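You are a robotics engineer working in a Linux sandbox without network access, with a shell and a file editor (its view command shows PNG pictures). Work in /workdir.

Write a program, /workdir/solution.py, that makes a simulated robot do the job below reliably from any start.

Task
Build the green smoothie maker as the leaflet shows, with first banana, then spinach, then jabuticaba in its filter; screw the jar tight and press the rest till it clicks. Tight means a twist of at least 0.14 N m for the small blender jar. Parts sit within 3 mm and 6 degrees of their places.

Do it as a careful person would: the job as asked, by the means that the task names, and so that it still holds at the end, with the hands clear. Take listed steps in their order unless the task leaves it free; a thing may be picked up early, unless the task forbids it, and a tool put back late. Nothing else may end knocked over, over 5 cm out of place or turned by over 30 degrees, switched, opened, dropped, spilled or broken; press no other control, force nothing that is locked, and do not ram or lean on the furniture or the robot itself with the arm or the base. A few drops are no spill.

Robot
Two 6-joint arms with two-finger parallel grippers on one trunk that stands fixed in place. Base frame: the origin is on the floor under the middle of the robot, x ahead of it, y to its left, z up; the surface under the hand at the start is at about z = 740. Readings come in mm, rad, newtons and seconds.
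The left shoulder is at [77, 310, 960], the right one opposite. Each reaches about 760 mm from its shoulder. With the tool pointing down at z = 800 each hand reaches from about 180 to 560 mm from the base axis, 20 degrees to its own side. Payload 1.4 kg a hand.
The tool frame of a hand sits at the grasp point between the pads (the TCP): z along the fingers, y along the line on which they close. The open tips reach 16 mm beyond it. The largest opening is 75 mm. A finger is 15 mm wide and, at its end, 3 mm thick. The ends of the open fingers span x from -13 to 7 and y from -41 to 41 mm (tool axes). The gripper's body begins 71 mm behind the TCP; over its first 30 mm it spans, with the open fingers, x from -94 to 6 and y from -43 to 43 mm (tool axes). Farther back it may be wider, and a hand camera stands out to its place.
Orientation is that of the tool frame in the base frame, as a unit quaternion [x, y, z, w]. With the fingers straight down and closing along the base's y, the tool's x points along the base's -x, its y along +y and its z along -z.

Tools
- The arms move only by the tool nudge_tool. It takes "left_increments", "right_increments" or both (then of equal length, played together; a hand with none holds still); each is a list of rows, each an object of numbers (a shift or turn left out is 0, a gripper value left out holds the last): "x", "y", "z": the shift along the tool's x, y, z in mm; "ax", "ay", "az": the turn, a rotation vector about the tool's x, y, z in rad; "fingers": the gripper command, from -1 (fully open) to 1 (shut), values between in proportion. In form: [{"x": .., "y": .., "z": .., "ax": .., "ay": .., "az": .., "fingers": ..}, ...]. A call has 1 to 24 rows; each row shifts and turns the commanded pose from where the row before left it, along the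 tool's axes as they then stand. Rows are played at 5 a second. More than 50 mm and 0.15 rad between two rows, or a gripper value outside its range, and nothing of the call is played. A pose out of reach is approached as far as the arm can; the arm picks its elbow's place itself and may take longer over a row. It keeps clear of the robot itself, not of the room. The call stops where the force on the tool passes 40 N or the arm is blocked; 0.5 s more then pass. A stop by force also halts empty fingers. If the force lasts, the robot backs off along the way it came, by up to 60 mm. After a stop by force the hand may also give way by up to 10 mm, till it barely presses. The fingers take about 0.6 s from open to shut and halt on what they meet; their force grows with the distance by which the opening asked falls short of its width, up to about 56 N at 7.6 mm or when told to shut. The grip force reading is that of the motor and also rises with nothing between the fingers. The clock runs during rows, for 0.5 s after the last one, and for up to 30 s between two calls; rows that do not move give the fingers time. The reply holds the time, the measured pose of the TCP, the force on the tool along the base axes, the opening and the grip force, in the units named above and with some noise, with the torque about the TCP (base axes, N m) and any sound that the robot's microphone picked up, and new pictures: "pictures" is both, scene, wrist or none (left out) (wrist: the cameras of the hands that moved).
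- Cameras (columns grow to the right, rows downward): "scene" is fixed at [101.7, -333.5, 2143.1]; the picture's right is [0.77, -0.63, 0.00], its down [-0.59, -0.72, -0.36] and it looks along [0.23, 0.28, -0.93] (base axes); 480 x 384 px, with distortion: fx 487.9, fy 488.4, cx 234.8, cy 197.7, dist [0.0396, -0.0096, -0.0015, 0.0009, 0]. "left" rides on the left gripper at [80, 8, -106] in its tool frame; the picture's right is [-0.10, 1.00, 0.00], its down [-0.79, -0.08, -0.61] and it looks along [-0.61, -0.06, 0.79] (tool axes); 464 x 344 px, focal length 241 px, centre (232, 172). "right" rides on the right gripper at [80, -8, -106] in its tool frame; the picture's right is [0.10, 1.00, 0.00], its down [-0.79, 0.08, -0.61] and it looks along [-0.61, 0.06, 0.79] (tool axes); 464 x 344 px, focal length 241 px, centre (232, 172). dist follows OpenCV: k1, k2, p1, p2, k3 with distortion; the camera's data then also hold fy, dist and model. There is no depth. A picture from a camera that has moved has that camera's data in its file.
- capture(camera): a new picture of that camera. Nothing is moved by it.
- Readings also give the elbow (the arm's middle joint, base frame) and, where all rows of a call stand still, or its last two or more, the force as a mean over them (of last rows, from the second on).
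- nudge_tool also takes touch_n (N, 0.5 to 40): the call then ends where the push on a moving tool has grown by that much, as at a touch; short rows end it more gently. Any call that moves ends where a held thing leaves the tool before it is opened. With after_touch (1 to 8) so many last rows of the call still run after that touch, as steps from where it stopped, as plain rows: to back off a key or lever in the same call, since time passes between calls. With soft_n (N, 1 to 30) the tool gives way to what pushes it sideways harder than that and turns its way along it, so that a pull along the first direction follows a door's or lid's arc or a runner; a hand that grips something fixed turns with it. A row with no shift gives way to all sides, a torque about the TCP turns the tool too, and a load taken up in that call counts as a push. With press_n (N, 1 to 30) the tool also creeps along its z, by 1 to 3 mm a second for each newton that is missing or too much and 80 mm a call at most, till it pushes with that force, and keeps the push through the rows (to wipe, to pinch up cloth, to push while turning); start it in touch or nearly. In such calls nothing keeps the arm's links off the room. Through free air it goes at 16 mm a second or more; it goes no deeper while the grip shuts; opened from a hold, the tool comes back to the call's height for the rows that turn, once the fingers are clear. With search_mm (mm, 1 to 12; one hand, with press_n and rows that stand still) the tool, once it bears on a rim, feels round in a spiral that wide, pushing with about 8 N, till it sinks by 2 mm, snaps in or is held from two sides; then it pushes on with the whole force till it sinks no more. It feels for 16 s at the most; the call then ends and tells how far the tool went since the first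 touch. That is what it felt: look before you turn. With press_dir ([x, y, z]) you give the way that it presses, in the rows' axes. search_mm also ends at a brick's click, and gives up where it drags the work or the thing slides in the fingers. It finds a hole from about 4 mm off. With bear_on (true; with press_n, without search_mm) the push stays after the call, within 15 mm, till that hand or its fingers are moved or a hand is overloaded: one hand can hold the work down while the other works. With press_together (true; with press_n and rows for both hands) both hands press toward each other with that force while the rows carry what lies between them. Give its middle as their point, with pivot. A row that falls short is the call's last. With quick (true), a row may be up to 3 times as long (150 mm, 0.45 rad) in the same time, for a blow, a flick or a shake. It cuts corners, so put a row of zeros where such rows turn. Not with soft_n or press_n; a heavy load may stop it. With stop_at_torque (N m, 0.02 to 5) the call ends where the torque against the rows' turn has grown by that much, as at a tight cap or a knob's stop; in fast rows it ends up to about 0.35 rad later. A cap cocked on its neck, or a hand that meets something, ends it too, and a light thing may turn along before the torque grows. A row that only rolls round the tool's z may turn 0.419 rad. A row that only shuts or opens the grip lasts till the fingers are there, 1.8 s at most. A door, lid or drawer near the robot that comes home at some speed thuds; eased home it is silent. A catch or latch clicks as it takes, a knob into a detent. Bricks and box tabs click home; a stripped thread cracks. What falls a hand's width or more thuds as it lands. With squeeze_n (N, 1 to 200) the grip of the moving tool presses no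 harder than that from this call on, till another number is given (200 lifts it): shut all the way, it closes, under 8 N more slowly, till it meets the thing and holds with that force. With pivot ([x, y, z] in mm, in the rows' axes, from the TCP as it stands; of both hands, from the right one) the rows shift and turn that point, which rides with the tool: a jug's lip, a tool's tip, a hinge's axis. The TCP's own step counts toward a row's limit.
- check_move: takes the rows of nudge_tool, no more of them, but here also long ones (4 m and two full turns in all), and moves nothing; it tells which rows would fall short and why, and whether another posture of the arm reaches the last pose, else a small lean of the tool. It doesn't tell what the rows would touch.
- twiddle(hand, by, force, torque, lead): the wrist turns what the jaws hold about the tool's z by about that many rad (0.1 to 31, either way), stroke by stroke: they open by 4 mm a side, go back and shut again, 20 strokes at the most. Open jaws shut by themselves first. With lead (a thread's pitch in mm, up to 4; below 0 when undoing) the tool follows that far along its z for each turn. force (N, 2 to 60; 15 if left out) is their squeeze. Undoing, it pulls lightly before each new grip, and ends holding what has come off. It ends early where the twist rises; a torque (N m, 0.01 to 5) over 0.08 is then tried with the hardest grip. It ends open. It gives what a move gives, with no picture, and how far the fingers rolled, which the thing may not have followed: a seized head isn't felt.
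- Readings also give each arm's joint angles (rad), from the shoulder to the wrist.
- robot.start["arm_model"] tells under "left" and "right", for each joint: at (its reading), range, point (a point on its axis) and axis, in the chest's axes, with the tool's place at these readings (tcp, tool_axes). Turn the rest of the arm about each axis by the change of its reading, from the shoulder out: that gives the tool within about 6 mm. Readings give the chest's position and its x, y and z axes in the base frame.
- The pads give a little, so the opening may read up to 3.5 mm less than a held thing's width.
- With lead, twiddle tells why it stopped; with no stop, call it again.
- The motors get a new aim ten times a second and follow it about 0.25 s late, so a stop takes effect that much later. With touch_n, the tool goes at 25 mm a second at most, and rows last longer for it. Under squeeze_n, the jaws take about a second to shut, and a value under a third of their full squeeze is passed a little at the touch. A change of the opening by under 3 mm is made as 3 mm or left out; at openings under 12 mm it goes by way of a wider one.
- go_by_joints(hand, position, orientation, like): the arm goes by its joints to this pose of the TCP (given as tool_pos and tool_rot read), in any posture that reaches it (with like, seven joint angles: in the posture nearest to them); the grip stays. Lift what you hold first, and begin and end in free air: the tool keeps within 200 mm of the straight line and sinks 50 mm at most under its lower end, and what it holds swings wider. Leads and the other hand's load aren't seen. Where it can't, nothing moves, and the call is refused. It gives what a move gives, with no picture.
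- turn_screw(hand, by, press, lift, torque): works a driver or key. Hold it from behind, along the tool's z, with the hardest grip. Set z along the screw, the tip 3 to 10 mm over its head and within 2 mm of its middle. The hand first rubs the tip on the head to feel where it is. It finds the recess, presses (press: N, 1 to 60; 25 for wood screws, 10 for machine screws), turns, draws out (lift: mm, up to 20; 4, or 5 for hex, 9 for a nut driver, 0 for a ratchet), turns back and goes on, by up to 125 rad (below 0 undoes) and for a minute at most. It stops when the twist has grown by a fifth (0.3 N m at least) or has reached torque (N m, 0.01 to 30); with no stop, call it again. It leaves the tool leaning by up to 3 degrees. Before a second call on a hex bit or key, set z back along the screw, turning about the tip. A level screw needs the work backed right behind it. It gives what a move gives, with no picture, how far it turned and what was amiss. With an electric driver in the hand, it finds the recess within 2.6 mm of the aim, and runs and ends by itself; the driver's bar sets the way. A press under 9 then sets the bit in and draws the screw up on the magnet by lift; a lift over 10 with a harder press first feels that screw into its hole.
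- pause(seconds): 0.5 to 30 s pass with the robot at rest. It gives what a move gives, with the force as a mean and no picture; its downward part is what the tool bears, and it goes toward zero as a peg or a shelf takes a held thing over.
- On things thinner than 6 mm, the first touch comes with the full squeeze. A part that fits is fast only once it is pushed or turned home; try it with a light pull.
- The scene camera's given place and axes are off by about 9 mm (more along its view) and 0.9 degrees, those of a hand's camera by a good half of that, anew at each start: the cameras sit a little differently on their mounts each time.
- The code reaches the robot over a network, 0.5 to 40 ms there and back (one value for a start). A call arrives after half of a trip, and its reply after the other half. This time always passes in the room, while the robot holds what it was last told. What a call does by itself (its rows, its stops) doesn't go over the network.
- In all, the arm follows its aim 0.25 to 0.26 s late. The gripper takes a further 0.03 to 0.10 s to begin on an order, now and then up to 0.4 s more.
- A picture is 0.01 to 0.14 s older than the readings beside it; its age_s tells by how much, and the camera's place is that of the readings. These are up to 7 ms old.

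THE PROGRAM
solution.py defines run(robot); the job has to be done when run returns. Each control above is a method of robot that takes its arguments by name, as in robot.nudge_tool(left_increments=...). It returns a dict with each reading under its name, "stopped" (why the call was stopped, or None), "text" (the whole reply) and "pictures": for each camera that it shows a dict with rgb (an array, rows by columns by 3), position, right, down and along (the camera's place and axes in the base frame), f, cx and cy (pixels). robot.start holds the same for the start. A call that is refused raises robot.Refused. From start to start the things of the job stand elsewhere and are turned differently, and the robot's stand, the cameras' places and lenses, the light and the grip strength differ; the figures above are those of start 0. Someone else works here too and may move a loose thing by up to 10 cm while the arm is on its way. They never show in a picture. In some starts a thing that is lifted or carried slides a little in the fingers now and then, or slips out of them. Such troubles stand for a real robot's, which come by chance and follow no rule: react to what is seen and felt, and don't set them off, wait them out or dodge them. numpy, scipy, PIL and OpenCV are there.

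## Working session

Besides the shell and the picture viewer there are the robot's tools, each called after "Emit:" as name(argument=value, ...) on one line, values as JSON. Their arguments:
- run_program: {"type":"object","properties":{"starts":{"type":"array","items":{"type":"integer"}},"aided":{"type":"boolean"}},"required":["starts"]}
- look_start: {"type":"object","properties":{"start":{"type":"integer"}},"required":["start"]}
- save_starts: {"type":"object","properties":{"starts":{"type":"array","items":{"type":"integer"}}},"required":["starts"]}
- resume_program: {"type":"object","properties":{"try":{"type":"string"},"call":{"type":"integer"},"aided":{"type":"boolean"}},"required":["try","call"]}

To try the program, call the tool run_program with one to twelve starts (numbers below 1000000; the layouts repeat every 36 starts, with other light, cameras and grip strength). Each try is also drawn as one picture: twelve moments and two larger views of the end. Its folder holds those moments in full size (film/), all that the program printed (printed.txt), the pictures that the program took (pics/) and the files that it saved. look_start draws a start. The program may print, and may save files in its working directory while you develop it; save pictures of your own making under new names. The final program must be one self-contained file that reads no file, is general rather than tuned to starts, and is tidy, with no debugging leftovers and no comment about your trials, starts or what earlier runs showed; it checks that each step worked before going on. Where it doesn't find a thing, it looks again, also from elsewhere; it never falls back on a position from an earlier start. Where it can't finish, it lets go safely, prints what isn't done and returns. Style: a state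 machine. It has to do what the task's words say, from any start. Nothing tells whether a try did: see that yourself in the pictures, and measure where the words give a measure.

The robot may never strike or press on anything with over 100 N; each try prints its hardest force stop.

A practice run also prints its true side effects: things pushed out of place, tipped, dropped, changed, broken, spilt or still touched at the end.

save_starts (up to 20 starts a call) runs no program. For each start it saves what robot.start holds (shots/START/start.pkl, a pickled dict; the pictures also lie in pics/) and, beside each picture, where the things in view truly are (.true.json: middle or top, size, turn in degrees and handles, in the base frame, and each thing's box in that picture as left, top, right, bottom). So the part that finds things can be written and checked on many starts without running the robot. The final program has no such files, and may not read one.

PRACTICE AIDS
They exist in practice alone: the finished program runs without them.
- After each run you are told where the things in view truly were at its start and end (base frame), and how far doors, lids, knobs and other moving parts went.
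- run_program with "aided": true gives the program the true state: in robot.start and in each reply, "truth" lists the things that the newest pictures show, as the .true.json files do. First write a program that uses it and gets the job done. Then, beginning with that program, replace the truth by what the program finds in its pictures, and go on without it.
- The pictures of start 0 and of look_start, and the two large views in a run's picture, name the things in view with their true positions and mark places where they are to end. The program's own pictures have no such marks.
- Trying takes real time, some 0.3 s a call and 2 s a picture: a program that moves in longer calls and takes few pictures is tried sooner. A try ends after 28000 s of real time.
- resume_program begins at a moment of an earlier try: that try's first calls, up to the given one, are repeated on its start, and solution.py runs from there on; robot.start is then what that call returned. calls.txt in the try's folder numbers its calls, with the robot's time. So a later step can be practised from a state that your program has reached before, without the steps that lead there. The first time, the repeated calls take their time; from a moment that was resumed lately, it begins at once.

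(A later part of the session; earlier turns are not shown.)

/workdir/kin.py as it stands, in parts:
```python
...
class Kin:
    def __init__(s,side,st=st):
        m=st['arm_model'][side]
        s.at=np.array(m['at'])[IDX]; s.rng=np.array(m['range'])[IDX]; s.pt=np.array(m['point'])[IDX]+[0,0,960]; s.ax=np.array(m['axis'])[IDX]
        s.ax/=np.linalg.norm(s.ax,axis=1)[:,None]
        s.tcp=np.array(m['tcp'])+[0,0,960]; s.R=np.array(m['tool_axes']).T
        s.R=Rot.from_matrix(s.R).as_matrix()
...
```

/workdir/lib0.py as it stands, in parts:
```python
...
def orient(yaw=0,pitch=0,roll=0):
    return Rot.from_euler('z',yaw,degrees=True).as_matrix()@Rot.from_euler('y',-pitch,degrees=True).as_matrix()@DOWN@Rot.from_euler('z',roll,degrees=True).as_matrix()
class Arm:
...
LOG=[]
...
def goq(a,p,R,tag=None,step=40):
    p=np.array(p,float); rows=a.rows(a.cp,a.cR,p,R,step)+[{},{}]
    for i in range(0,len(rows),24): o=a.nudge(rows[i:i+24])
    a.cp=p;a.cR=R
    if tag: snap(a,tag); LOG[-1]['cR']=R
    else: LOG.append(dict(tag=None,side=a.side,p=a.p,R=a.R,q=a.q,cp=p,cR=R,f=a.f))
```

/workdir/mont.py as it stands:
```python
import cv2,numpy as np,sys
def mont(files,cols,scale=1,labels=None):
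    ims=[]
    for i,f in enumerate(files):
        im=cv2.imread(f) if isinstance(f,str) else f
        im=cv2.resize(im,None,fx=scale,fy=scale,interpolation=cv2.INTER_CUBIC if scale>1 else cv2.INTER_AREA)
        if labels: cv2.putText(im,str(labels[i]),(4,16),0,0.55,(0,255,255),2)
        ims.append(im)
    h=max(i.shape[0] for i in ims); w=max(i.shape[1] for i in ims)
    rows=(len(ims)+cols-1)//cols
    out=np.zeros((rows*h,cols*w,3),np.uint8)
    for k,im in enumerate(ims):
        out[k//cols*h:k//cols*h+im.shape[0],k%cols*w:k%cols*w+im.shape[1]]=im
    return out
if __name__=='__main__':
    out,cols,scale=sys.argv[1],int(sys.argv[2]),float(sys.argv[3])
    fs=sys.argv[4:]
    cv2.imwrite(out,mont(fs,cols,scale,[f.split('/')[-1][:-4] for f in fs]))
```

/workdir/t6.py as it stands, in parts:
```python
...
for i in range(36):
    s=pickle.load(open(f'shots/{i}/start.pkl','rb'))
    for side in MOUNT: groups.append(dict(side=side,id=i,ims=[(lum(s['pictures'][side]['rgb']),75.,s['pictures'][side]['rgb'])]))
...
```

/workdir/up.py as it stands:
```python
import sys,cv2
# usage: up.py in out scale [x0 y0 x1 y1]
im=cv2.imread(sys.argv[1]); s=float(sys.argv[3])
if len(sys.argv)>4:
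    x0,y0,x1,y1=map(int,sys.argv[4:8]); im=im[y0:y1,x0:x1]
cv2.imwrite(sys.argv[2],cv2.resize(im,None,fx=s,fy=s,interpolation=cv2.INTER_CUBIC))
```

```bash
cd /workdir; cat lib0.py > solution.py; cat >> solution.py <<'E'
def run(robot):
    L=Arm(robot,'left'); R=Arm(robot,'right')
    pickle.dump(robot.start,open('start.pkl','wb'))
    goq(L,[330,300,1000],orient(0,0),'s0')
    goq(L,[400,300,960],orient(0,0),'s1')
    goq(L,[420,200,960],orient(-15,20),'s')
    p=np.array([480,60,900.]);Rr=orient(-30,38)
    goq(L,p,Rr,'s')
    u=np.array([np.cos(-.52),np.sin(-.52),0]);v=np.array([-u[1],u[0],0]);z=np.array([0,0,1.])
    for ax in (v,u,z):
        for d in (8,2,2,-2,-2,-2,-2,-2,-2,-5,5,4):
            p=p+d*ax; goq(L,p,Rr,'b')
    pickle.dump(LOG,open('log.pkl','wb'))
E
```

```text
(no output)
```

Emit:
run_program(starts=[0], aided=true)

```text
start 0: the program ran to its end; ended at 48 s after 80 calls; force stops 0; side effects: none; picture: runs/010_start0/film.png
truly, at the start (base frame, mm): green motor base middle [550.0, 0.0, 793.0], turned -57.0 degrees; jar pad middle [435.0, 355.0, 758.0], turned -92.0 degrees; impeller plate middle [326.0, 335.0, 759.0], turned -92.0 degrees; gasket middle [430.0, 221.0, 757.0], turned -92.0 degrees; filter tube middle [471.0, -379.0, 817.0], turned -85.0 degrees; banana chunk middle [331.0, -221.0, 768.0], turned -85.0 degrees; frozen spinach ball middle [339.0, -306.0, 764.0], turned -85.0 degrees; frozen jabuticaba middle [346.0, -390.0, 763.0], turned -85.0 degrees; drive clutch middle [314.0, 200.0, 756.0], turned -92.0 degrees; jar collar middle [543.0, 351.0, 769.0], turned -92.0 degrees; small blender jar middle [539.0, -247.0, 823.0], turned -85.0 degrees; black jar lid middle [537.0, 216.0,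 761.0], turned -92.0 degrees; filler cap middle [566.0, -371.0, 762.0], turned -85.0 degrees; beige fruit board middle [443.0, -296.0, 746.0], turned -85.0 degrees; grey draining board middle [432.0, 286.0, 747.0], turned -92.0 degrees
truly, at the end (base frame, mm): green motor base middle [550.0, 0.0, 793.0], turned -57.0 degrees; jar pad middle [435.0, 355.0, 758.0], turned -92.0 degrees; impeller plate middle [326.0, 335.0, 759.0], turned -92.0 degrees; gasket middle [430.0, 221.0, 757.0], turned -92.0 degrees; filter tube middle [471.0, -379.0, 817.0], turned -85.0 degrees; banana chunk middle [331.0, -221.0, 768.0], turned -85.0 degrees; frozen spinach ball middle [339.0, -306.0, 764.0], turned -85.0 degrees; frozen jabuticaba middle [346.0, -390.0, 763.0], turned -85.0 degrees; drive clutch middle [314.0, 200.0, 756.0], turned -92.0 degrees; jar collar middle [543.0, 351.0, 769.0], turned -92.0 degrees; small blender jar middle [539.0, -247.0, 823.0], turned -85.0 degrees; black jar lid middle [537.0, 216.0, 761.0], turned -92.0 degrees; filler cap middle [566.0, -371.0, 762.0], turned -85.0 degrees; grey draining board middle [432.0, 286.0, 747.0], turned -92.0 degrees; beige fruit board middle [443.0, -296.0, 746.0], turned -85.0 degrees; blender leaflet middle [825.0, 215.0, 873.0], turned -91.0 degrees
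```

```bash
cd /workdir; python3 -c "
from mont import *
import pickle,glob
ims=[]
for s in (3,6,9):
    L=pickle.load(open(f'runs/009_start{s}/log.pkl','rb'))
    ims+=[cv2.rotate(l['pic']['rgb'][:,:,::-1].copy(),cv2.ROTATE_180)[50:] for l in L if l['tag']]
cv2.imwrite('v/a.png',mont(ims[:16]+[ims[i] for i in (16,18,21,23)],4,1))
np.set_printoptions(precision=1,suppress=True)
L=pickle.load(open(glob.glob('runs/010_start0/log.pkl')[0],'rb'))
u=np.array([np.cos(-.52),np.sin(-.52),0]);B=np.array([u,[-u[1],u[0],0],[0,0,1]])
for l in L[3:]: print(B@(l['cp']-L[3]['cp']),B@(l['p']-L[3]['cp']),B@l['f'])
"
```

```text
[0. 0. 0.] [-0.9  0.6  1.8] [-0.7  0.   0.4]
[0. 8. 0.] [-1.   7.2  1.5] [-0.6 -0.1  0.1]
[ 0. 10.  0.] [-1.1  9.   1.7] [-0.3 -0.2  0.3]
[-0. 12.  0.] [-1.3 10.7  1.4] [-1.2 -0.6 -1.1]
[ 0. 10.  0.] [-1.3 10.1  1.6] [0.1 0.3 0.3]
[0. 8. 0.] [-1.   8.9  1.5] [ 0.1  0.  -0.2]
[0. 6. 0.] [-1.   7.8  1.7] [-0.4  0.2  0.5]
[0. 4. 0.] [-0.8  4.7  1.4] [-0.9 -0.3  0. ]
[0. 2. 0.] [-1.   2.7  1.6] [-0.1  0.6 -0.3]
[0. 0. 0.] [-1.   0.9  1.4] [-0.6  0.5  0. ]
[ 0. -5.  0.] [-1.  -4.7  1.3] [-3.   1.   0.1]
[0. 0. 0.] [-0.8 -1.4  1.6] [ 0.1 -1.   0.7]
[0. 4. 0.] [-0.9  3.8  1.5] [-0.   0.1  0.4]
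[8. 4. 0.] [7.5 4.  2.1] [-1.6 -0.  -0.2]
[10.  4.  0.] [9.4 3.8 1.8] [-1.8 -1.3 -0.1]
[12.  4.  0.] [12.   4.2  2.3] [-0.8  0.6 -0.5]
[10.  4.  0.] [11.5  4.3  1.9] [ 0.6 -0.1 -0.3]
[8. 4. 0.] [ 8.1  4.  -1.9] [2.  0.9 0.8]
[6. 4. 0.] [ 5.4  4.5 -3.4] [ 2.2  1.  -0.1]
[4. 4. 0.] [ 3.3  4.2 -3. ] [ 1.1 -0.1 -0.6]
[2. 4. 0.] [ 0.7  4.3 -3.7] [ 1.6 -0.1 -0.2]
[0. 4. 0.] [-1.2  4.3 -3.1] [ 1.9 -0.4 -0.3]
[-5.  4.  0.] [-5.8  3.9 -3.4] [ 2.2 -0.9  0.8]
[0. 4. 0.] [-1.9  4.2  0.9] [-1.6 -0.2 -0.4]
[4. 4. 0.] [4.4 3.9 1.7] [-3.1  0.3 -0.3]
[4. 4. 8.] [2.8 4.6 4.3] [ 0.6  0.1 -0.8]
[ 4.  4. 10.] [3.1 4.4 5.9] [-0.4 -0.7 -0.6]
[ 4.  4. 12.] [3.1 4.2 7.7] [ 1.3 -0.7 -0.6]
[ 4.  4. 10.] [3.2 4.1 7.7] [ 1.2 -0.1 -0.1]
[4. 4. 8.] [3.3 4.1 7.6] [0.7 0.3 0.6]
[4. 4. 6.] [3.2 4.4 6. ] [ 0.4  0.7 -0.1]
[4. 4. 4.] [3.  4.6 4.7] [ 0.3  0.9 -1.3]
[4. 4. 2.] [3.8 4.4 4.9] [ 0.2 -0.3 -0.1]
[4. 4. 0.] [4.2 4.5 3.9] [0.9 0.3 0.2]
[ 4.  4. -5.] [ 4.   4.3 -1.9] [-3.5  0.2 -0.5]
[4. 4. 0.] [ 3.2  4.3 -1.4] [-0.9 -0.3 -1. ]
[4. 4. 4.] [2.9 4.4 0.3] [-0.9  0.1 -1.3]
```

View /workdir/v/a.png

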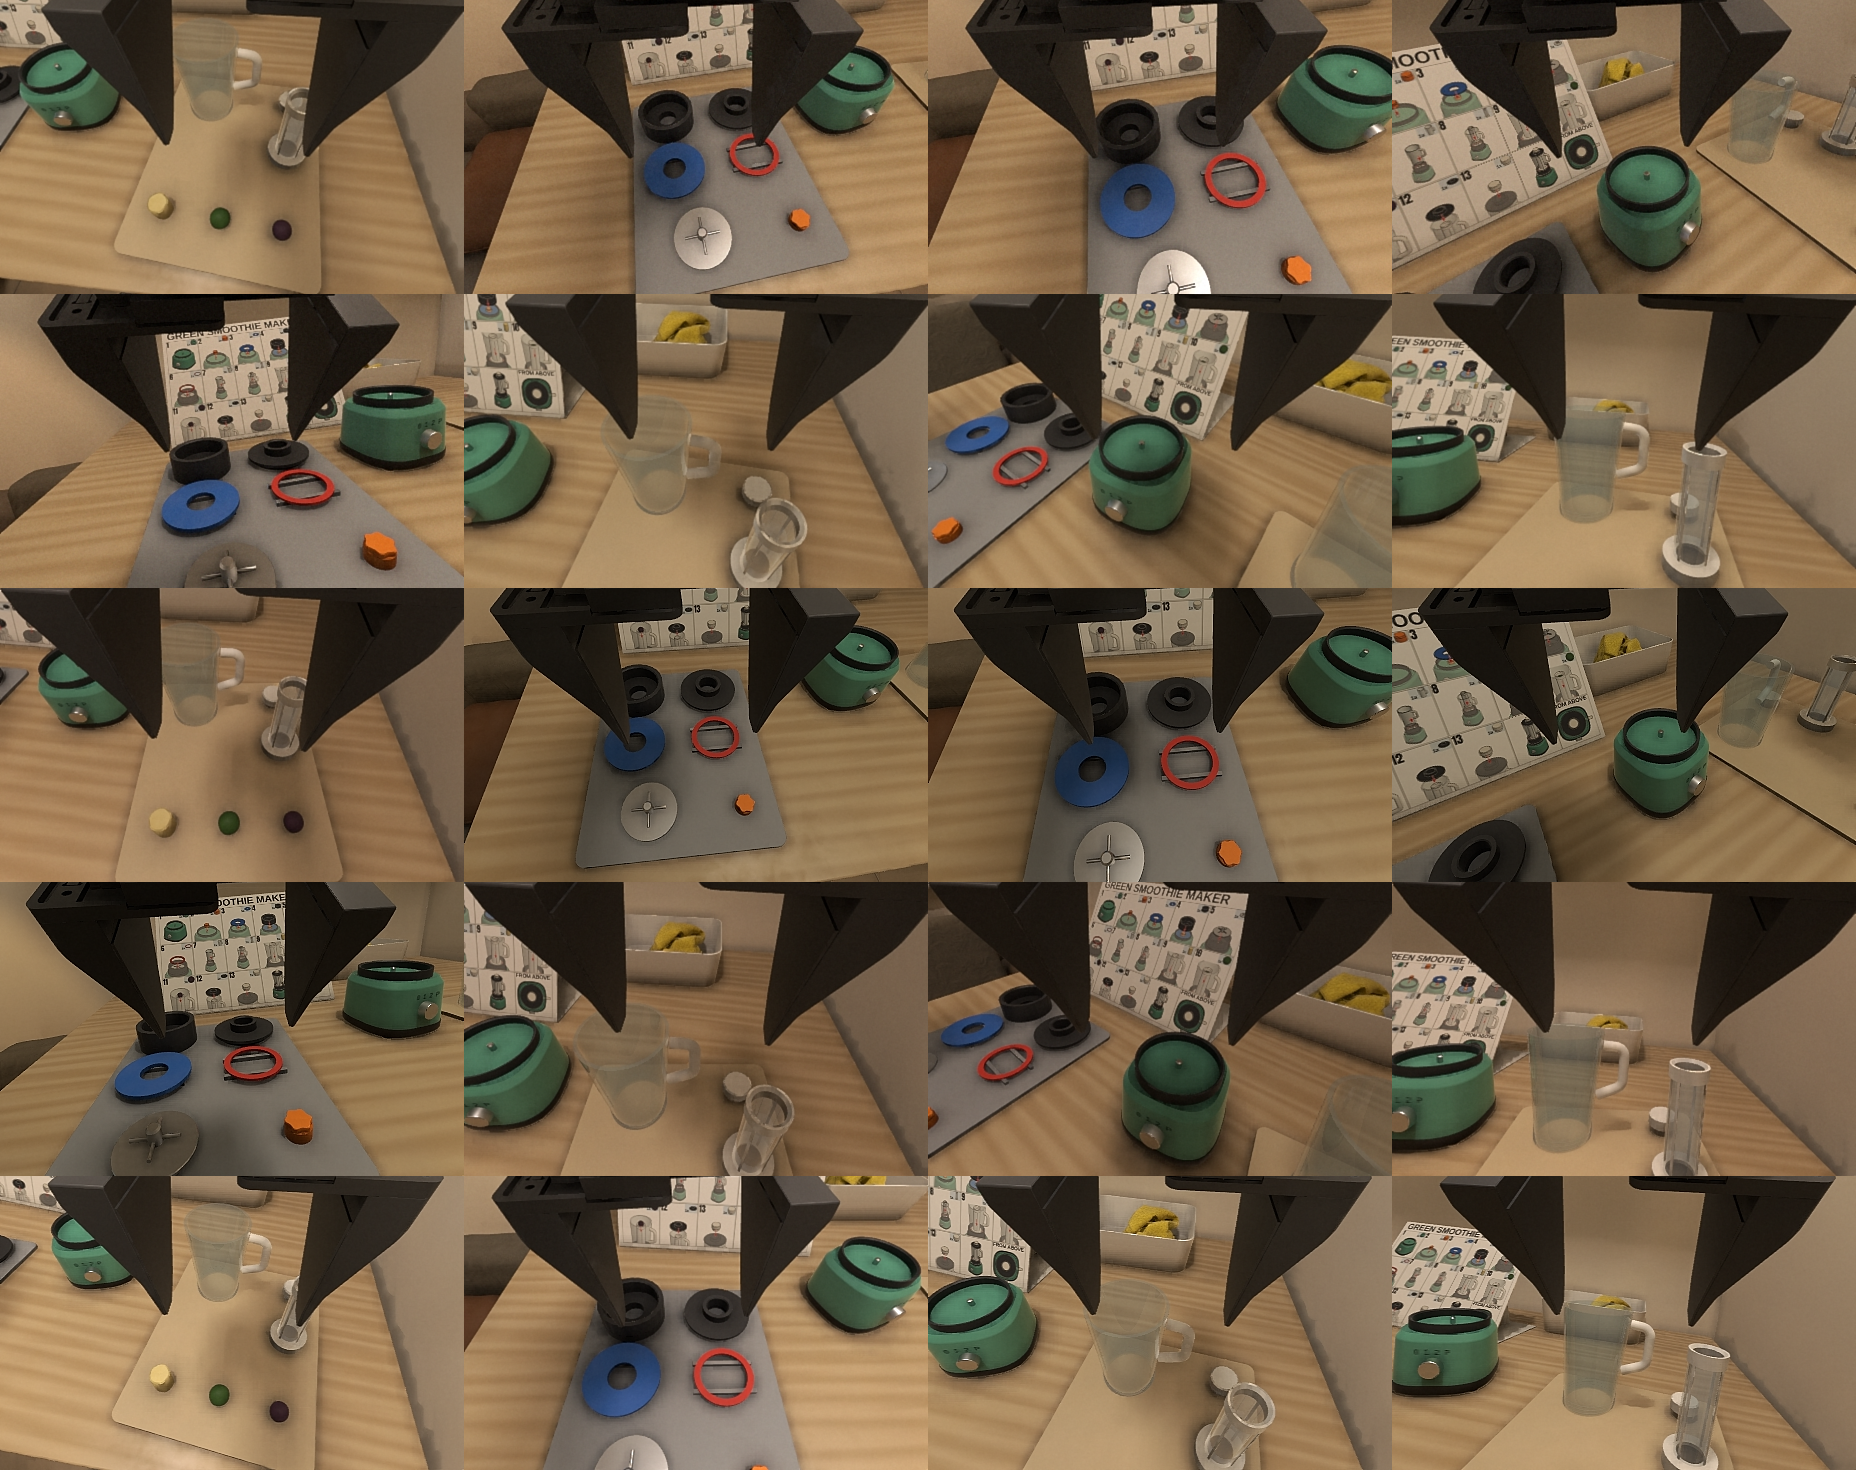

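```bash
mkdir -p /workdir/src; cd /workdir; cat > src/a_geometry.py <<'E'
"""Builds the smoothie maker of the leaflet, part by part, on its motor base.

All parts are round, so they are found and followed by fitting their known rims to the edges in
the hand cameras' pictures. The same fit tells how far each arm truly lies from its readings.
Lengths are in mm, in the base frame unless a name says otherwise.
"""
from dataclasses import dataclass
from itertools import product

import cv2
import numpy as np
from scipy.spatial.transform import Rotation

UP = np.array([0.0, 0.0, 1.0])
SIDES = ("left", "right")
TABLE_Z = 740.0
BOARD_Z = 748.0
RIB_Z = 755.0


# ---------------------------------------------------------------- geometry

def unit(v):
    return v / np.maximum(np.linalg.norm(v, axis=-1, keepdims=True), 1e-9)


def turn(rotvec):
    return cv2.Rodrigues(np.asarray(rotvec, float))[0]


def rotvec_of(rotation):
    return Rotation.from_matrix(rotation).as_rotvec()


def pose_of(rotation=np.eye(3), position=(0, 0, 0)):
    pose = np.eye(4)
    pose[:3, :3], pose[:3, 3] = rotation, position
    return pose


def inverse(pose):
    return pose_of(pose[:3, :3].T, -pose[:3, :3].T @ pose[:3, 3])


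def carry(pose, points):
    return np.asarray(points, float) @ pose[:3, :3].T + pose[:3, 3]


def shifted(pose, shift):
    return pose_of(pose[:3, :3], pose[:3, 3] + shift)


def turned_about(point, rotvec):
    """The motion that turns everything by rotvec about the point."""
    rotation = turn(rotvec)
    return pose_of(rotation, point - rotation @ point)


def heading(yaw):
    return np.array([np.cos(yaw), np.sin(yaw), 0.0])


def bearing(vector):
    return np.arctan2(vector[1], vector[0])


def wrapped(angle):
    return (angle + np.pi) % (2 * np.pi) - np.pi


def tilt_of(pose):
    """Degrees between a part's axis and the vertical."""
    return np.degrees(np.arccos(np.clip(pose[2, 2], -1, 1)))


def leaning(yaw, pitch):
    """Tool axes with the fingers swung from straight down by pitch (degrees) toward yaw (rad)."""
    return turn(yaw * UP) @ turn([0, -np.radians(pitch), 0]) @ np.diag([-1.0, 1.0, -1.0])


class Chain:
    """The kinematics of one arm."""
    JOINTS = [0, 1, 3, 4, 5, 6]
    LEVER = 200.0

    def __init__(self, model, chest):
        self.home = np.array(model["at"])[self.JOINTS]
        self.limits = np.array(model["range"])[self.JOINTS]
        self.points = np.array(model["point"])[self.JOINTS] + chest
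        self.axes = unit(np.array(model["axis"])[self.JOINTS])
        axes = Rotation.from_matrix(np.array(model["tool_axes"]).T).as_matrix()
        self.tool = pose_of(axes, np.array(model["tcp"]) + chest)

    def forward(self, angles):
        """The tool's pose, and a point on each joint's axis and its direction."""
        pose, points, axes = np.eye(4), [], []
        for point, axis, change in zip(self.points, self.axes, angles - self.home):
            points.append(carry(pose, point))
            axes.append(pose[:3, :3] @ axis)
            pose = pose @ turned_about(point, axis * change)
        return pose @ self.tool, np.array(points), np.array(axes)

    def solve(self, goal, angles):
        """The joint angles nearest to the goal, and by how much they miss it."""
        for _ in range(60):
            pose, points, axes = self.forward(angles)
            miss = np.r_[goal[:3, 3] - pose[:3, 3], self.LEVER * rotvec_of(goal[:3, :3] @ pose[:3, :3].T)]
            if np.linalg.norm(miss) < 0.02:
                break
            slopes = np.hstack([np.cross(axes, pose[:3, 3] - points), self.LEVER * axes])
            step = np.linalg.solve(slopes @ slopes.T + 10 * np.eye(6), slopes @ miss)
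            angles = np.clip(angles + step * min(1, 0.3 / np.abs(step).max()), *self.limits.T)
        return angles, np.linalg.norm(miss)

    def load(self, angles):
        """Roughly the torque (N m) that the arm's own weight puts on each joint."""
        pose, points, axes = self.forward(angles)
        centres = [points[0], points[1:3].mean(0), points[2:4].mean(0), points[4], points[4],
                   carry(pose, (-44, 0, -100))]
        weights = np.outer([0, 12, 10, 4, 0, 8], -UP)
        return np.array([axes[i] @ np.cross(centres[i:] - points[i], weights[i:]).sum(0) for i in range(6)]) / 1000

E
cat > src/b_shapes.py <<'E'

# ---------------------------------------------------------------- the parts

@dataclass(frozen=True)
class Shape:
    """A round part, with z counted up from its foot."""
    colour: str
    rests_at: float
    skin: tuple = ()       # (radius, z): rings on which its colour shows from above
    solids: tuple = ()     # (inner radius, outer radius, z from, z to): what hides things
    rims: tuple = ()       # (radius, z): circles that show as edges
    walls: tuple = ()      # (radius, z, radius, z): sides that show as outlines
    ball: float = 0.0

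    @property
    def radius(self):
        return max([self.ball] + [r for r, _ in self.rims])

    @property
    def height(self):
        return max([2 * self.ball] + [z for _, z in self.rims])


SHAPES = {
    "base": Shape("green", TABLE_Z, skin=((25, 94), (38, 94)),
                  solids=((0, 62, 0, 92), (0, 55, 0, 94), (51.5, 55.5, 94, 106), (0, 3.8, 94, 102)),
                  rims=((55.5, 106), (51.5, 106), (55.5, 94), (51.5, 94))),
    "clutch": Shape("orange", BOARD_Z, skin=((3, 17), (8, 17)), solids=((0, 12.4, 0, 17),),
                    rims=((12.8, 0), (12, 17)), walls=((12.8, 1, 12.8, 9),)),
    "pad": Shape("blue", RIB_Z, skin=((26, 6), (43, 6)), solids=((18.5, 50, 0, 6),),
                 rims=((50, 6), (18.5, 6), (50, 0), (18.5, 0))),
    "collar": Shape("black", BOARD_Z, skin=((45, 42), (30, 16)),
                    solids=((41, 49.3, 0, 42), (16.7, 49.3, 0, 16)),
                    rims=((49.3, 42), (41, 42), (49.3, 0), (41, 16), (16.7, 16), (16.7, 0)),
                    walls=((49.3, 2, 49.3, 40),)),
    "impeller": Shape("metal", BOARD_Z, skin=((30, 3), (36, 3)), solids=((0, 40, 0, 3), (0, 6.5, 3, 22)),
                      rims=((40, 3), (40, 0), (6.5, 22)), walls=((6.5, 8, 6.5, 20),)),
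    "gasket": Shape("red", RIB_Z, skin=((35.7, 4),), solids=((31.5, 40, 0, 4),),
                    rims=((40, 4), (31.5, 4), (40, 0), (31.5, 0))),
    "jar": Shape("glass", BOARD_Z, skin=((0, 50), (15, 75), (0, 100)),
                 rims=((51, 150), (39, 0)), walls=((40, 25, 50, 140),)),
    "filter": Shape("white", BOARD_Z, skin=((26, 17), (19.3, 139)),
                    solids=((17, 30.5, 0, 17), (17, 21.3, 125, 139)),
                    rims=((30.5, 0), (30.5, 17), (21.3, 139), (17, 139), (21.3, 125)),
                    walls=((30.5, 2, 30.5, 15), (21.3, 126, 21.3, 138), (19, 30, 19, 120))),
    "banana": Shape("yellow", BOARD_Z, skin=((3, 40), (9, 40)), solids=((0, 13.7, 0, 40),),
                    rims=((13.7, 0), (13.7, 40)), walls=((13.7, 3, 13.7, 37),)),
    "spinach": Shape("green", BOARD_Z + 2, skin=((0, 14), (7, 14)), solids=((0, 12, 4, 25),), ball=14.5),
    "jabuticaba": Shape("purple", BOARD_Z + 2, skin=((0, 13), (7, 13)), solids=((0, 11, 4, 23),), ball=13.5),
    "lid": Shape("black", BOARD_Z, skin=((32, 13), (45, 13), (20.5, 27)),
                 solids=((17, 46, 0, 8), (17, 52.7, 8, 13), (17, 24, 13, 27)),
                 rims=((52.7, 13), (52.7, 8), (24, 27), (17, 27), (24, 13), (17, 0)),
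                 walls=((24, 15, 24, 25),)),
    "cap": Shape("white", BOARD_Z, skin=((5, 28), (14, 28)), solids=((0, 17, 0, 13), (0, 20.7, 13, 28)),
                 rims=((20.7, 28), (20.7, 13), (17, 0)), walls=((20.7, 15, 20.7, 26),)),
}


def ring(radius, z, count):
    angles = np.arange(count) * 2 * np.pi / count
    return np.c_[radius * np.cos(angles), radius * np.sin(angles), np.full(count, z)]


def edge_points(shape, eye):
    """Points on a shape's edges as seen from eye, their tangents, and which rim or wall each is on."""
    points, tangents = [], []
    for radius, z in shape.rims:
        points.append(ring(radius, z, int(max(20, 1.7 * radius))))
        tangents.append(unit(np.cross(UP, points[-1])))
    for r0, z0, r1, z1 in shape.walls:
        share = np.linspace(0, 1, int(np.clip((z1 - z0) / 3, 4, 30)))[:, None]
        graze = np.arccos(np.clip((r0 + (r1 - r0) * (eye[2] - z0) / (z1 - z0)) / np.hypot(*eye[:2]), -1, 1))
        ends = [(r0 * heading(a) + z0 * UP, r1 * heading(a) + z1 * UP) for a in bearing(eye) + np.array([graze, -graze])]
        points.append(np.vstack([low + share * (high - low) for low, high in ends]))
        tangents.append(np.vstack([np.tile(unit(high - low), (len(share), 1)) for low, high in ends]))
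    if shape.ball:
        toward = unit(eye - shape.ball * UP)
        across = unit(np.cross(toward, (0.6, 0.8, 0.01)))
        spokes = ring(1, 0, 36) @ np.array([across, np.cross(toward, across), toward])
        sine = shape.ball / np.linalg.norm(eye - shape.ball * UP)
        points.append(shape.ball * (UP + spokes * np.sqrt(1 - sine ** 2) + toward * sine))
        tangents.append(np.cross(toward, spokes))
    labels = np.concatenate([np.full(len(p), i) for i, p in enumerate(points)])
    return np.vstack(points), np.vstack(tangents), labels


def hidden_by(shape, points, eye):
    """Which points the shape hides from eye (all in the shape's own frame)."""
    rays = eye - points
    rays[np.abs(rays[:, 2]) < 1e-6, 2] = 1e-6
    flat = np.maximum((rays[:, :2] ** 2).sum(1), 1e-9)
    nearest = -(points[:, :2] * rays[:, :2]).sum(1) / flat
    hidden = np.zeros(len(points), bool)
    for inner, outer, low, high in shape.solids:
        cuts = (np.array([[low + 0.4], [high - 0.4]]) - points[:, 2]) / rays[:, 2]
        enter, leave = np.maximum(cuts.min(0), 0), np.minimum(cuts.max(0), 1)
        radii = [np.hypot(*(points + rays * t[:, None])[:, :2].T) for t in (enter, leave, np.clip(nearest, enter, leave))]
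        hidden |= (enter < leave) & (radii[2] < outer - 0.5) & (np.maximum(radii[0], radii[1]) > inner + 0.5)
    return hidden

E
cat > src/c_vision.py <<'E'

# ---------------------------------------------------------------- pictures

# One finger's outline as its camera sees it: tool x, distance from the gripping face, tool z.
FINGER = np.array([(-47.1, 1.4, -38), (-31.7, 0.8, -18), (-14.5, -0.2, 2), (-2.8, -0.3, 14.5), (6.9, 0, 15.2),
                   (7.5, 2.3, 15), (7.9, 4.7, 0), (7.9, 6.9, -12), (8.3, 10.5, -22), (8.4, 18, -40)])
FINGER_ROOT = np.array([(8, 28, -66), (8, -2, -66), (-70, -2, -66)])
PALM = np.array([(8, -70, -57), (8, 70, -57), (8, 70, -100), (8, -70, -100)])


def sample(image, spots):
    spots = spots.astype(np.float32)
    return cv2.remap(image, spots[..., 0], spots[..., 1], cv2.INTER_LINEAR, borderMode=cv2.BORDER_REPLICATE)


def peak_offsets(steps, strength, score):
    """Per row, where the strength peaks at the best-scored step, between the steps."""
    rows, best = np.arange(len(score)), score[:, 1:-1].argmax(1) + 1
    before, at, after = (strength[rows, best + k] for k in (-1, 0, 1))
    between = np.clip(0.5 * (before - after) / np.minimum(before - 2 * at + after, -1e-6), -0.5, 0.5)
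    return steps[best] + between * (steps[1] - steps[0]), best


class Picture:
    """A hand camera's picture, prepared for finding edges and colours."""

    def __init__(self, data):
        self.focal, self.centre = data["f"], np.array([data["cx"], data["cy"]])
        axes = Rotation.from_matrix(np.array([data["right"], data["down"], data["along"]]).T).as_matrix()
        self.given_pose = pose_of(axes, data["position"])
        self.rgb = cv2.GaussianBlur(data["rgb"].astype(np.float32), (0, 0), 0.6)
        self.rgb *= 120 / np.percentile(self.rgb[:200].mean(2), 70)
        logs = np.log(cv2.GaussianBlur(self.rgb, (0, 0), 0.8) + 6)
        self.tint = logs[..., 1:].mean(2) - logs[..., 0]
        self.covered = np.zeros(self.tint.shape, bool)

    def project(self, camera, points):
        local = (points - camera[:3, 3]) @ camera[:3, :3]
        return local[..., :2] / np.maximum(local[..., 2:], 1) * self.focal + self.centre

    def ray(self, camera, spot):
        return camera[:3, :3] @ unit(np.r_[(np.asarray(spot) - self.centre) / self.focal, 1])

    def normals(self, camera, points, tangents):
        along = unit(self.project(camera, points + 0.1 * tangents) - self.project(camera, points))
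        return np.c_[along[:, 1], -along[:, 0]]

    def slopes(self, camera, points, normals):
        """How each point's picture moves along its normal with a shift and a turn of the points."""
        local = (points - camera[:3, 3]) @ camera[:3, :3]
        inward = -(normals * local[:, :2]).sum(1) / local[:, 2]
        push = (np.c_[normals, inward] * self.focal / local[:, 2:]) @ camera[:3, :3].T
        return np.c_[push, np.cross(points, push)]

    def shows(self, spots):
        """Which spots lie in the picture and beside the gripper."""
        height, width = self.covered.shape
        column, row = np.clip(spots[..., 0], 0, width - 1), np.clip(spots[..., 1], 0, height - 1)
        inside = (column > 2) & (column < width - 3) & (row > 2) & (row < height - 3)
        return inside & ~self.covered[row.astype(int), column.astype(int)]

    def cover_gripper(self, mount, opening):
        mask = np.zeros(self.covered.shape, np.uint8)
        pieces = [PALM]
        for sign in (1, -1):
            for piece in (FINGER[1:8], np.vstack([FINGER[[0, 1, 7, 8, 9]], FINGER_ROOT])):
                pieces.append((piece + (0, opening / 2, 0)) * (1, sign, 1))
        for piece in pieces:
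            cv2.fillConvexPoly(mask, cv2.convexHull(self.project(mount, piece).round().astype(np.int32)), 1)
        self.covered = cv2.dilate(mask, np.ones((7, 7), np.uint8)) > 0

    def contrast(self, spots, normals, glass, span):
        """The step in colour across the spots, about 1 for a clear edge. Glass shows by its tint."""
        if glass:
            return np.maximum(sample(self.tint, spots - span * normals) - sample(self.tint, spots + span * normals), 0) / 0.03
        near, far = sample(self.rgb, spots - span * normals), sample(self.rgb, spots + span * normals)
        return np.linalg.norm(near - far, axis=-1) / 12

    def nearest_edges(self, spots, normals, reach, glass):
        """How far along its normal from each spot an edge lies, and how clear that edge is (0 to 1)."""
        steps = np.arange(-reach - 0.5, reach + 0.6, 0.5)
        line = spots[:, None] + normals[:, None] * steps[:, None]
        beside = np.c_[-normals[:, 1], normals[:, 0]][:, None]
        strength = sum(self.contrast(line + k * beside, normals[:, None], glass, 0.6) for k in (-1, 0, 1)) / 3
        level = sample(self.rgb, line).mean(2)
        clear = strength if glass else strength * np.sqrt(120 / (level + 10))
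        peaks = (strength >= np.roll(strength, 1, 1)) & (strength > np.roll(strength, -1, 1))
        score = peaks * np.tanh(clear / 1.5) * np.exp(-0.5 * (steps / (0.7 * reach)) ** 2)
        offsets, best = peak_offsets(steps, strength, score)
        rows = np.arange(len(best))
        return offsets, peaks[rows, best] * np.clip((clear[rows, best] - 0.25) / 0.6, 0, 1)


def fit_mount(pictures, mount, opening):
    """Where the camera truly sits on the tool, from the open fingers' outlines. Also the share that fits."""
    share = (np.arange(7)[:, None, None] + 0.5) / 7
    along = np.tile(np.diff(FINGER, axis=0), (7, 1))
    points = (FINGER[:-1] + share * np.diff(FINGER, axis=0)).reshape(-1, 3) + (0, opening / 2, 0)
    points, along = np.vstack([points, points * (1, -1, 1)]), unit(np.vstack([along, -along * (1, -1, 1)]))
    lens = pictures[0]
    light = np.mean([np.sqrt(p.rgb.mean(2) + 4) for p in pictures], 0)
    normals = lens.normals(mount, points, along)
    shifts = np.array(list(product(np.arange(-15, 15.1, 1.5), repeat=3)))
    spots = lens.project(mount, points - shifts[:, None])
    steps = sample(light, spots + 2 * normals) - sample(light, spots - 2 * normals)
    error = np.r_[shifts[np.minimum(steps, 2.5).sum(1).argmax()], 0, 0, 0]
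    prior = np.diag(1 / np.r_[[4.0] * 3, [0.008] * 3] ** 2)
    for reach in (4, 3, 3, 2, 2, 1.5):
        camera = pose_of(turn(error[3:]) @ mount[:3, :3], mount[:3, 3] + error[:3])
        normals, steps = lens.normals(camera, points, along), np.arange(-reach - 0.5, reach + 0.6, 0.5)
        line = lens.project(camera, points)[:, None] + normals[:, None] * steps[:, None]
        strength = sample(light, line + 0.5 * normals[:, None]) - sample(light, line - 0.5 * normals[:, None])
        offsets, _ = peak_offsets(steps, strength, strength)
        weights = (strength.max(1) > 0.25) / (1 + (4 * offsets / reach) ** 2)
        push = lens.slopes(camera, points, normals)[:, :3]
        slopes = -np.c_[push, np.cross(points - camera[:3, 3], push)]
        weighted = slopes.T * weights / 0.5
        error += np.linalg.solve(weighted @ slopes + prior, weighted @ offsets - prior @ error)
    return pose_of(turn(error[3:]) @ mount[:3, :3], mount[:3, 3] + error[:3]), weights.mean()

E
cat > build.sh <<'E'
#!/bin/bash
# build.sh [extra files...] -> solution.py (dev build when extras are given)
cd /workdir; cat src/[a-z]_*.py "$@" > solution.py; cat src/[a-z]_*.py > core.py; python3 -m py_compile solution.py
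E
chmod +x build.sh; ./build.sh
cat > devlib.py <<'E'
from core import *
import pickle,glob
from mont import mont
np.set_printoptions(precision=2,suppress=True,linewidth=180)
NAMES={'green motor base':'base','jar pad':'pad','impeller plate':'impeller','gasket':'gasket','filter tube':'filter','banana chunk':'banana','frozen spinach ball':'spinach','frozen jabuticaba':'jabuticaba','drive clutch':'clutch','jar collar':'collar','small blender jar':'jar','black jar lid':'lid','filler cap':'cap'}
def true_places(things):
    out={}
    for t in things:
        if t['name'] in NAMES:
            n=NAMES[t['name']]; p=np.array([*t['centre'][:2],t['foot_top_z'][0]],float); a=np.radians(t['yaw'])
            if n=='base': p+=4*heading(a+np.pi/2)
            if n=='jar': p-=19*heading(a)
            out[n]=p
    return out
def overlay(rgb,spots,sc=2,cols=None):
    im=cv2.resize((255*(rgb[:,:,::-1]/255.)**.65).astype(np.uint8),None,fx=sc,fy=sc,interpolation=cv2.INTER_CUBIC)
    for i,u in enumerate(spots): cv2.circle(im,tuple(np.round((np.clip(u,-99,999)+.5)*sc-.5).astype(int)),1,(0,255,0) if cols is None else cols[i],-1)
    return cv2.rotate(im,cv2.ROTATE_180)
E
cat > t8.py <<'E'
# batch fit: joint errors per picture + dims
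from devlib import *
import core,dataclasses,sys
def load(d):
    st=pickle.load(open(d+'/start.pkl','rb')); L=[l for l in pickle.load(open(d+'/log.pkl','rb'))]
    places=true_places(st['truth']); out=[]
    for side in SIDES:
        ch=Chain(st['arm_model'][side],np.array([0,0,960.])); ls=[l for l in L if l['side']==side]
        pl=[l for l in ls if l['tag']]
        if not pl: continue
        pics=[Picture(l['pic']) for l in pl]
        nominal=inverse(pose_of(pl[0]['R'],pl[0]['p']))@pics[0].given_pose
        mount,q=fit_mount(pics[:3],nominal,75.)
        prev=ch.home
        for l in ls:
            l['qq']=l['q'][Chain.JOINTS]; l['dq']=l['qq']-prev; prev=l['qq']
        for l,p in zip(pl,pics):
            p.cover_gripper(mount,75); out.append(dict(run=d,side=side,ch=ch,pic=p,rgb=l['pic']['rgb'],mount=mount,tool=p.given_pose@inverse(nominal),q=l['qq'],dq=l['dq'],places=places,tag=l['tag']))
    return out
def camera(v,e):
    T0=v['ch'].forward(v['q'])[0]; T1,P,A=v['ch'].forward(v['q']+e)
    return T1@inverse(T0)@v['tool']@v['mount'],np.c_[np.cross(P,A),A].T
def visible(v,cam):
    out=[]
    for n,o in v['places'].items():
        X,T,lab=edge_points(core.SHAPES[n],cam[:3,3]-o); X=X+o
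        ok=v['pic'].shows(v['pic'].project(cam,X))&(((X-cam[:3,3])@cam[:3,2])>40)
        if ok.sum()<3: continue
        for m,o2 in v['places'].items(): ok&=~hidden_by(core.SHAPES[m],X-o2,cam[:3,3]-o2)
        if ok.sum()<3: continue
        X,T,lab=X[ok],T[ok],lab[ok]; uv=v['pic'].project(cam,X); N=v['pic'].normals(cam,X,T)
        N*=np.sign(((uv-v['pic'].project(cam,o+UP*core.SHAPES[n].height/2))*N).sum(1))[:,None]
        out.append((n,X,uv,N,lab))
    return out
def fit(v,e,reaches,e0,sig):
    for w in reaches:
        cam,S=camera(v,e);H=np.diag(1/sig**2);b=H@(e0-e);tot=0;cnt=0
        for n,X,uv,N,lab in visible(v,cam):
            t,c=v['pic'].nearest_edges(uv,N,w,n=='jar'); wt=c/(1+(t/(w/4))**2); J=-v['pic'].slopes(cam,X,N)@S
            H=H+J.T@(J*wt[:,None]);b=b+J.T@(wt*t);tot+=wt.sum();cnt+=len(t)
        e=e+np.linalg.solve(H,b)
    return e,tot/cnt,H
def coarse(v):
    cam,S=camera(v,np.zeros(6)); vis=visible(v,cam); X=np.vstack([a[1] for a in vis if a[0]!='jar']);N=np.vstack([a[3] for a in vis if a[0]!='jar']);best=(-1,0)
    for a,b,c in product(np.arange(-8,8.1,.5),np.arange(-8,8.1,.5),(-4,-2,0,2,4)):
        r=cam[:3,:3]@np.radians([a,b,c]); uv=v['pic'].project(pose_of(turn(r)@cam[:3,:3],cam[:3,3]),X)
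        s=(np.minimum(v['pic'].contrast(uv[None],N[None],False,1.5),4)*v['pic'].shows(uv)).sum()
        if s>best[0]: best=(s,r)
    tw=np.r_[np.cross(cam[:3,3],best[1]),best[1]]; c=cam[:3,3]+cam[:3,:3]@[0,-100,330]
    W=np.block([[np.eye(3),-np.cross(np.eye(3),c)*-1*-1*-1],[np.zeros((3,3)),100*np.eye(3)]])
    A=W@S; return np.linalg.solve(A.T@A+np.eye(6)*1e4*.3,A.T@W@tw)
if __name__=='__main__':
    V=[]
    for d in sorted(glob.glob('runs/009_*'))+['runs/010_start0']:
        vs=load(d)
        for side in SIDES:
            ss=[v for v in vs if v['side']==side]
            if not ss: continue
            k=0 if side=='left' else 2
            e,q,_=fit(ss[k],coarse(ss[k]),(8,8,6,6,4,4,3,2),np.zeros(6),np.radians(np.full(6,2.)))
            for v in ss:
                v['e'],v['fit'],v['H']=max((fit(v,e+(t>0)*np.radians(np.random.randn(6)*.5),(8,6,6,4,4,3,2,1.5),e,np.radians(np.full(6,1.))) for t in range(3)),key=lambda r:r[1])
                if v['tag']!='b': print(d[-7:],side,v['tag'],'%.2f'%v['fit'],np.degrees(v['e']))
        V+=vs
    pickle.dump(V,open('V.pkl','wb'))
E
time python3 t8.py
```

```text
_start1 left s0 0.59 [ 0.83  3.77 -4.03  4.39 -0.05 -4.11]
_start1 left s1 0.54 [ 0.3   4.07 -5.5   5.6  -0.39 -4.87]
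_start1 left s2 0.19 [ 0.33  3.73 -2.92  3.74 -0.28 -5.  ]
_start1 left s3 0.20 [ 0.28  4.   -3.88  4.31 -0.6  -4.25]
_start1 right s0 0.39 [-1.61 -0.07 -0.3   0.09 -3.66 -1.31]
_start1 right s1 0.40 [-1.49  0.07 -0.52  0.5  -3.76 -0.93]
_start1 right s2 0.49 [-1.01  0.29 -0.16  0.13 -3.36 -0.91]
_start1 right s3 0.37 [-1.12 -1.06  0.16  0.77 -3.44 -0.61]
_start3 left s0 0.63 [ 1.36 -1.51  0.96 -1.14  3.21 -1.28]
_start3 left s1 0.58 [ 1.38 -1.64  1.79 -1.82  3.04 -1.39]
_start3 left s2 0.40 [ 2.37 -0.51  0.08 -0.74  4.35 -0.33]
_start3 left s3 0.56 [ 2.07 -2.47  1.01 -0.31  3.8  -0.65]
_start3 right s0 0.38 [-0.2   3.77 -4.19  4.13 -0.66  0.1 ]
_start3 right s1 0.18 [-0.43  2.88 -5.15  5.83 -0.18 -0.5 ]
_start3 right s2 0.53 [-1.15  4.07 -5.75  6.11 -0.49 -1.09]
_start3 right s3 0.19 [-1.64  2.69 -4.92  6.84 -1.6  -0.84]
_start5 left s0 0.58 [ 0.11 -0.06 -0.48  0.4  -0.23 -1.4 ]
_start5 left s1 0.57 [ 0.01  0.08 -0.6   0.55 -0.4  -1.55]
_start5 left s2 0.45 [ 0.22  0.39 -0.95  1.1   0.48 -1.4 ]
_start5 left s3 0.55 [ 0.78 -0.47  0.05  0.54  0.42 -0.94]
_start5 right s0 0.28 [-0.16 -3.56  2.88 -3.69 -0.12  2.19]
_start5 right s1 0.29 [-0.5  -2.76  2.6  -3.51 -0.49  1.86]
_start5 right s2 0.49 [ 1.67 -4.19  5.5  -5.38  1.29  3.73]
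_start5 right s3 0.13 [ 1.33 -3.55  3.82 -4.1   1.18  2.26]
_start6 left s0 0.61 [ 0.45  0.64 -1.05  1.15  0.11 -1.8 ]
_start6 left s1 0.59 [-0.04  0.84 -1.42  1.35 -0.11 -2.26]
_start6 left s2 0.37 [ 0.26  1.17 -1.58  1.51  0.93 -2.22]
_start6 left s3 0.59 [ 0.69  0.82 -0.27  0.31  0.49 -1.85]
_start6 right s0 0.39 [-0.24 -1.74  1.69 -1.98 -0.55  0.14]
_start6 right s1 0.39 [-0.21 -2.15  2.44 -2.17 -0.42  0.69]
_start6 right s2 0.52 [ 0.91 -1.99  2.63 -2.34  0.75  1.18]
_start6 right s3 0.33 [ 0.67 -2.91  1.47 -0.86  0.54  1.3 ]
_start7 left s0 0.54 [-0.74  2.93 -3.52  3.9  -2.01  1.92]
_start7 left s1 0.56 [-1.22  3.01 -4.21  4.44 -2.32  1.3 ]
_start7 left s2 0.20 [-0.18  3.53 -4.31  4.27 -0.46  1.81]
_start7 left s3 0.24 [-1.81  4.54 -4.57  4.9  -3.47  2.46]
_start7 right s0 0.38 [-0.57  4.05 -4.44  4.21 -1.56 -1.14]
_start7 right s1 0.39 [-0.51  3.37 -4.28  4.51 -1.61 -0.87]
_start7 right s2 0.53 [-1.3   3.47 -4.79  5.3  -1.02 -1.6 ]
_start7 right s3 0.23 [-0.08  3.95 -5.28  6.1  -1.29 -0.55]
_start9 left s0 0.55 [-1.44 -4.83  4.37 -4.55 -2.71  0.41]
_start9 left s1 0.58 [-1.66 -4.71  5.51 -5.56 -2.98  0.04]
_start9 left s2 0.28 [-1.16 -3.42  2.65 -3.59 -2.87 -0.84]
_start9 left s3 0.32 [-1.61 -8.39  5.47 -3.49 -3.21  0.38]
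_start9 right s0 0.43 [ 1.38  0.54 -0.83  0.51  2.24 -1.81]
_start9 right s1 0.38 [ 1.44  0.23 -0.8   0.9   2.56 -1.51]
_start9 right s2 0.58 [ 1.41  0.63 -1.07  0.95  3.12 -1.89]
_start9 right s3 0.36 [ 1.92  0.06 -0.27  0.6   3.01 -1.36]
_start0 left s0 0.54 [ 1.36  2.17 -2.61  2.69  1.92 -3.34]
_start0 left s1 0.54 [ 0.92  1.98 -2.73  2.79  1.48 -4.04]
_start0 left s 0.44 [ 0.89  2.68 -3.42  3.58  2.22 -3.98]
_start0 left s 0.32 [ 0.68  1.93 -2.94  3.79  2.93 -4.39]
real	0m43.849s
user	0m42.476s
sys	0m1.508s
```

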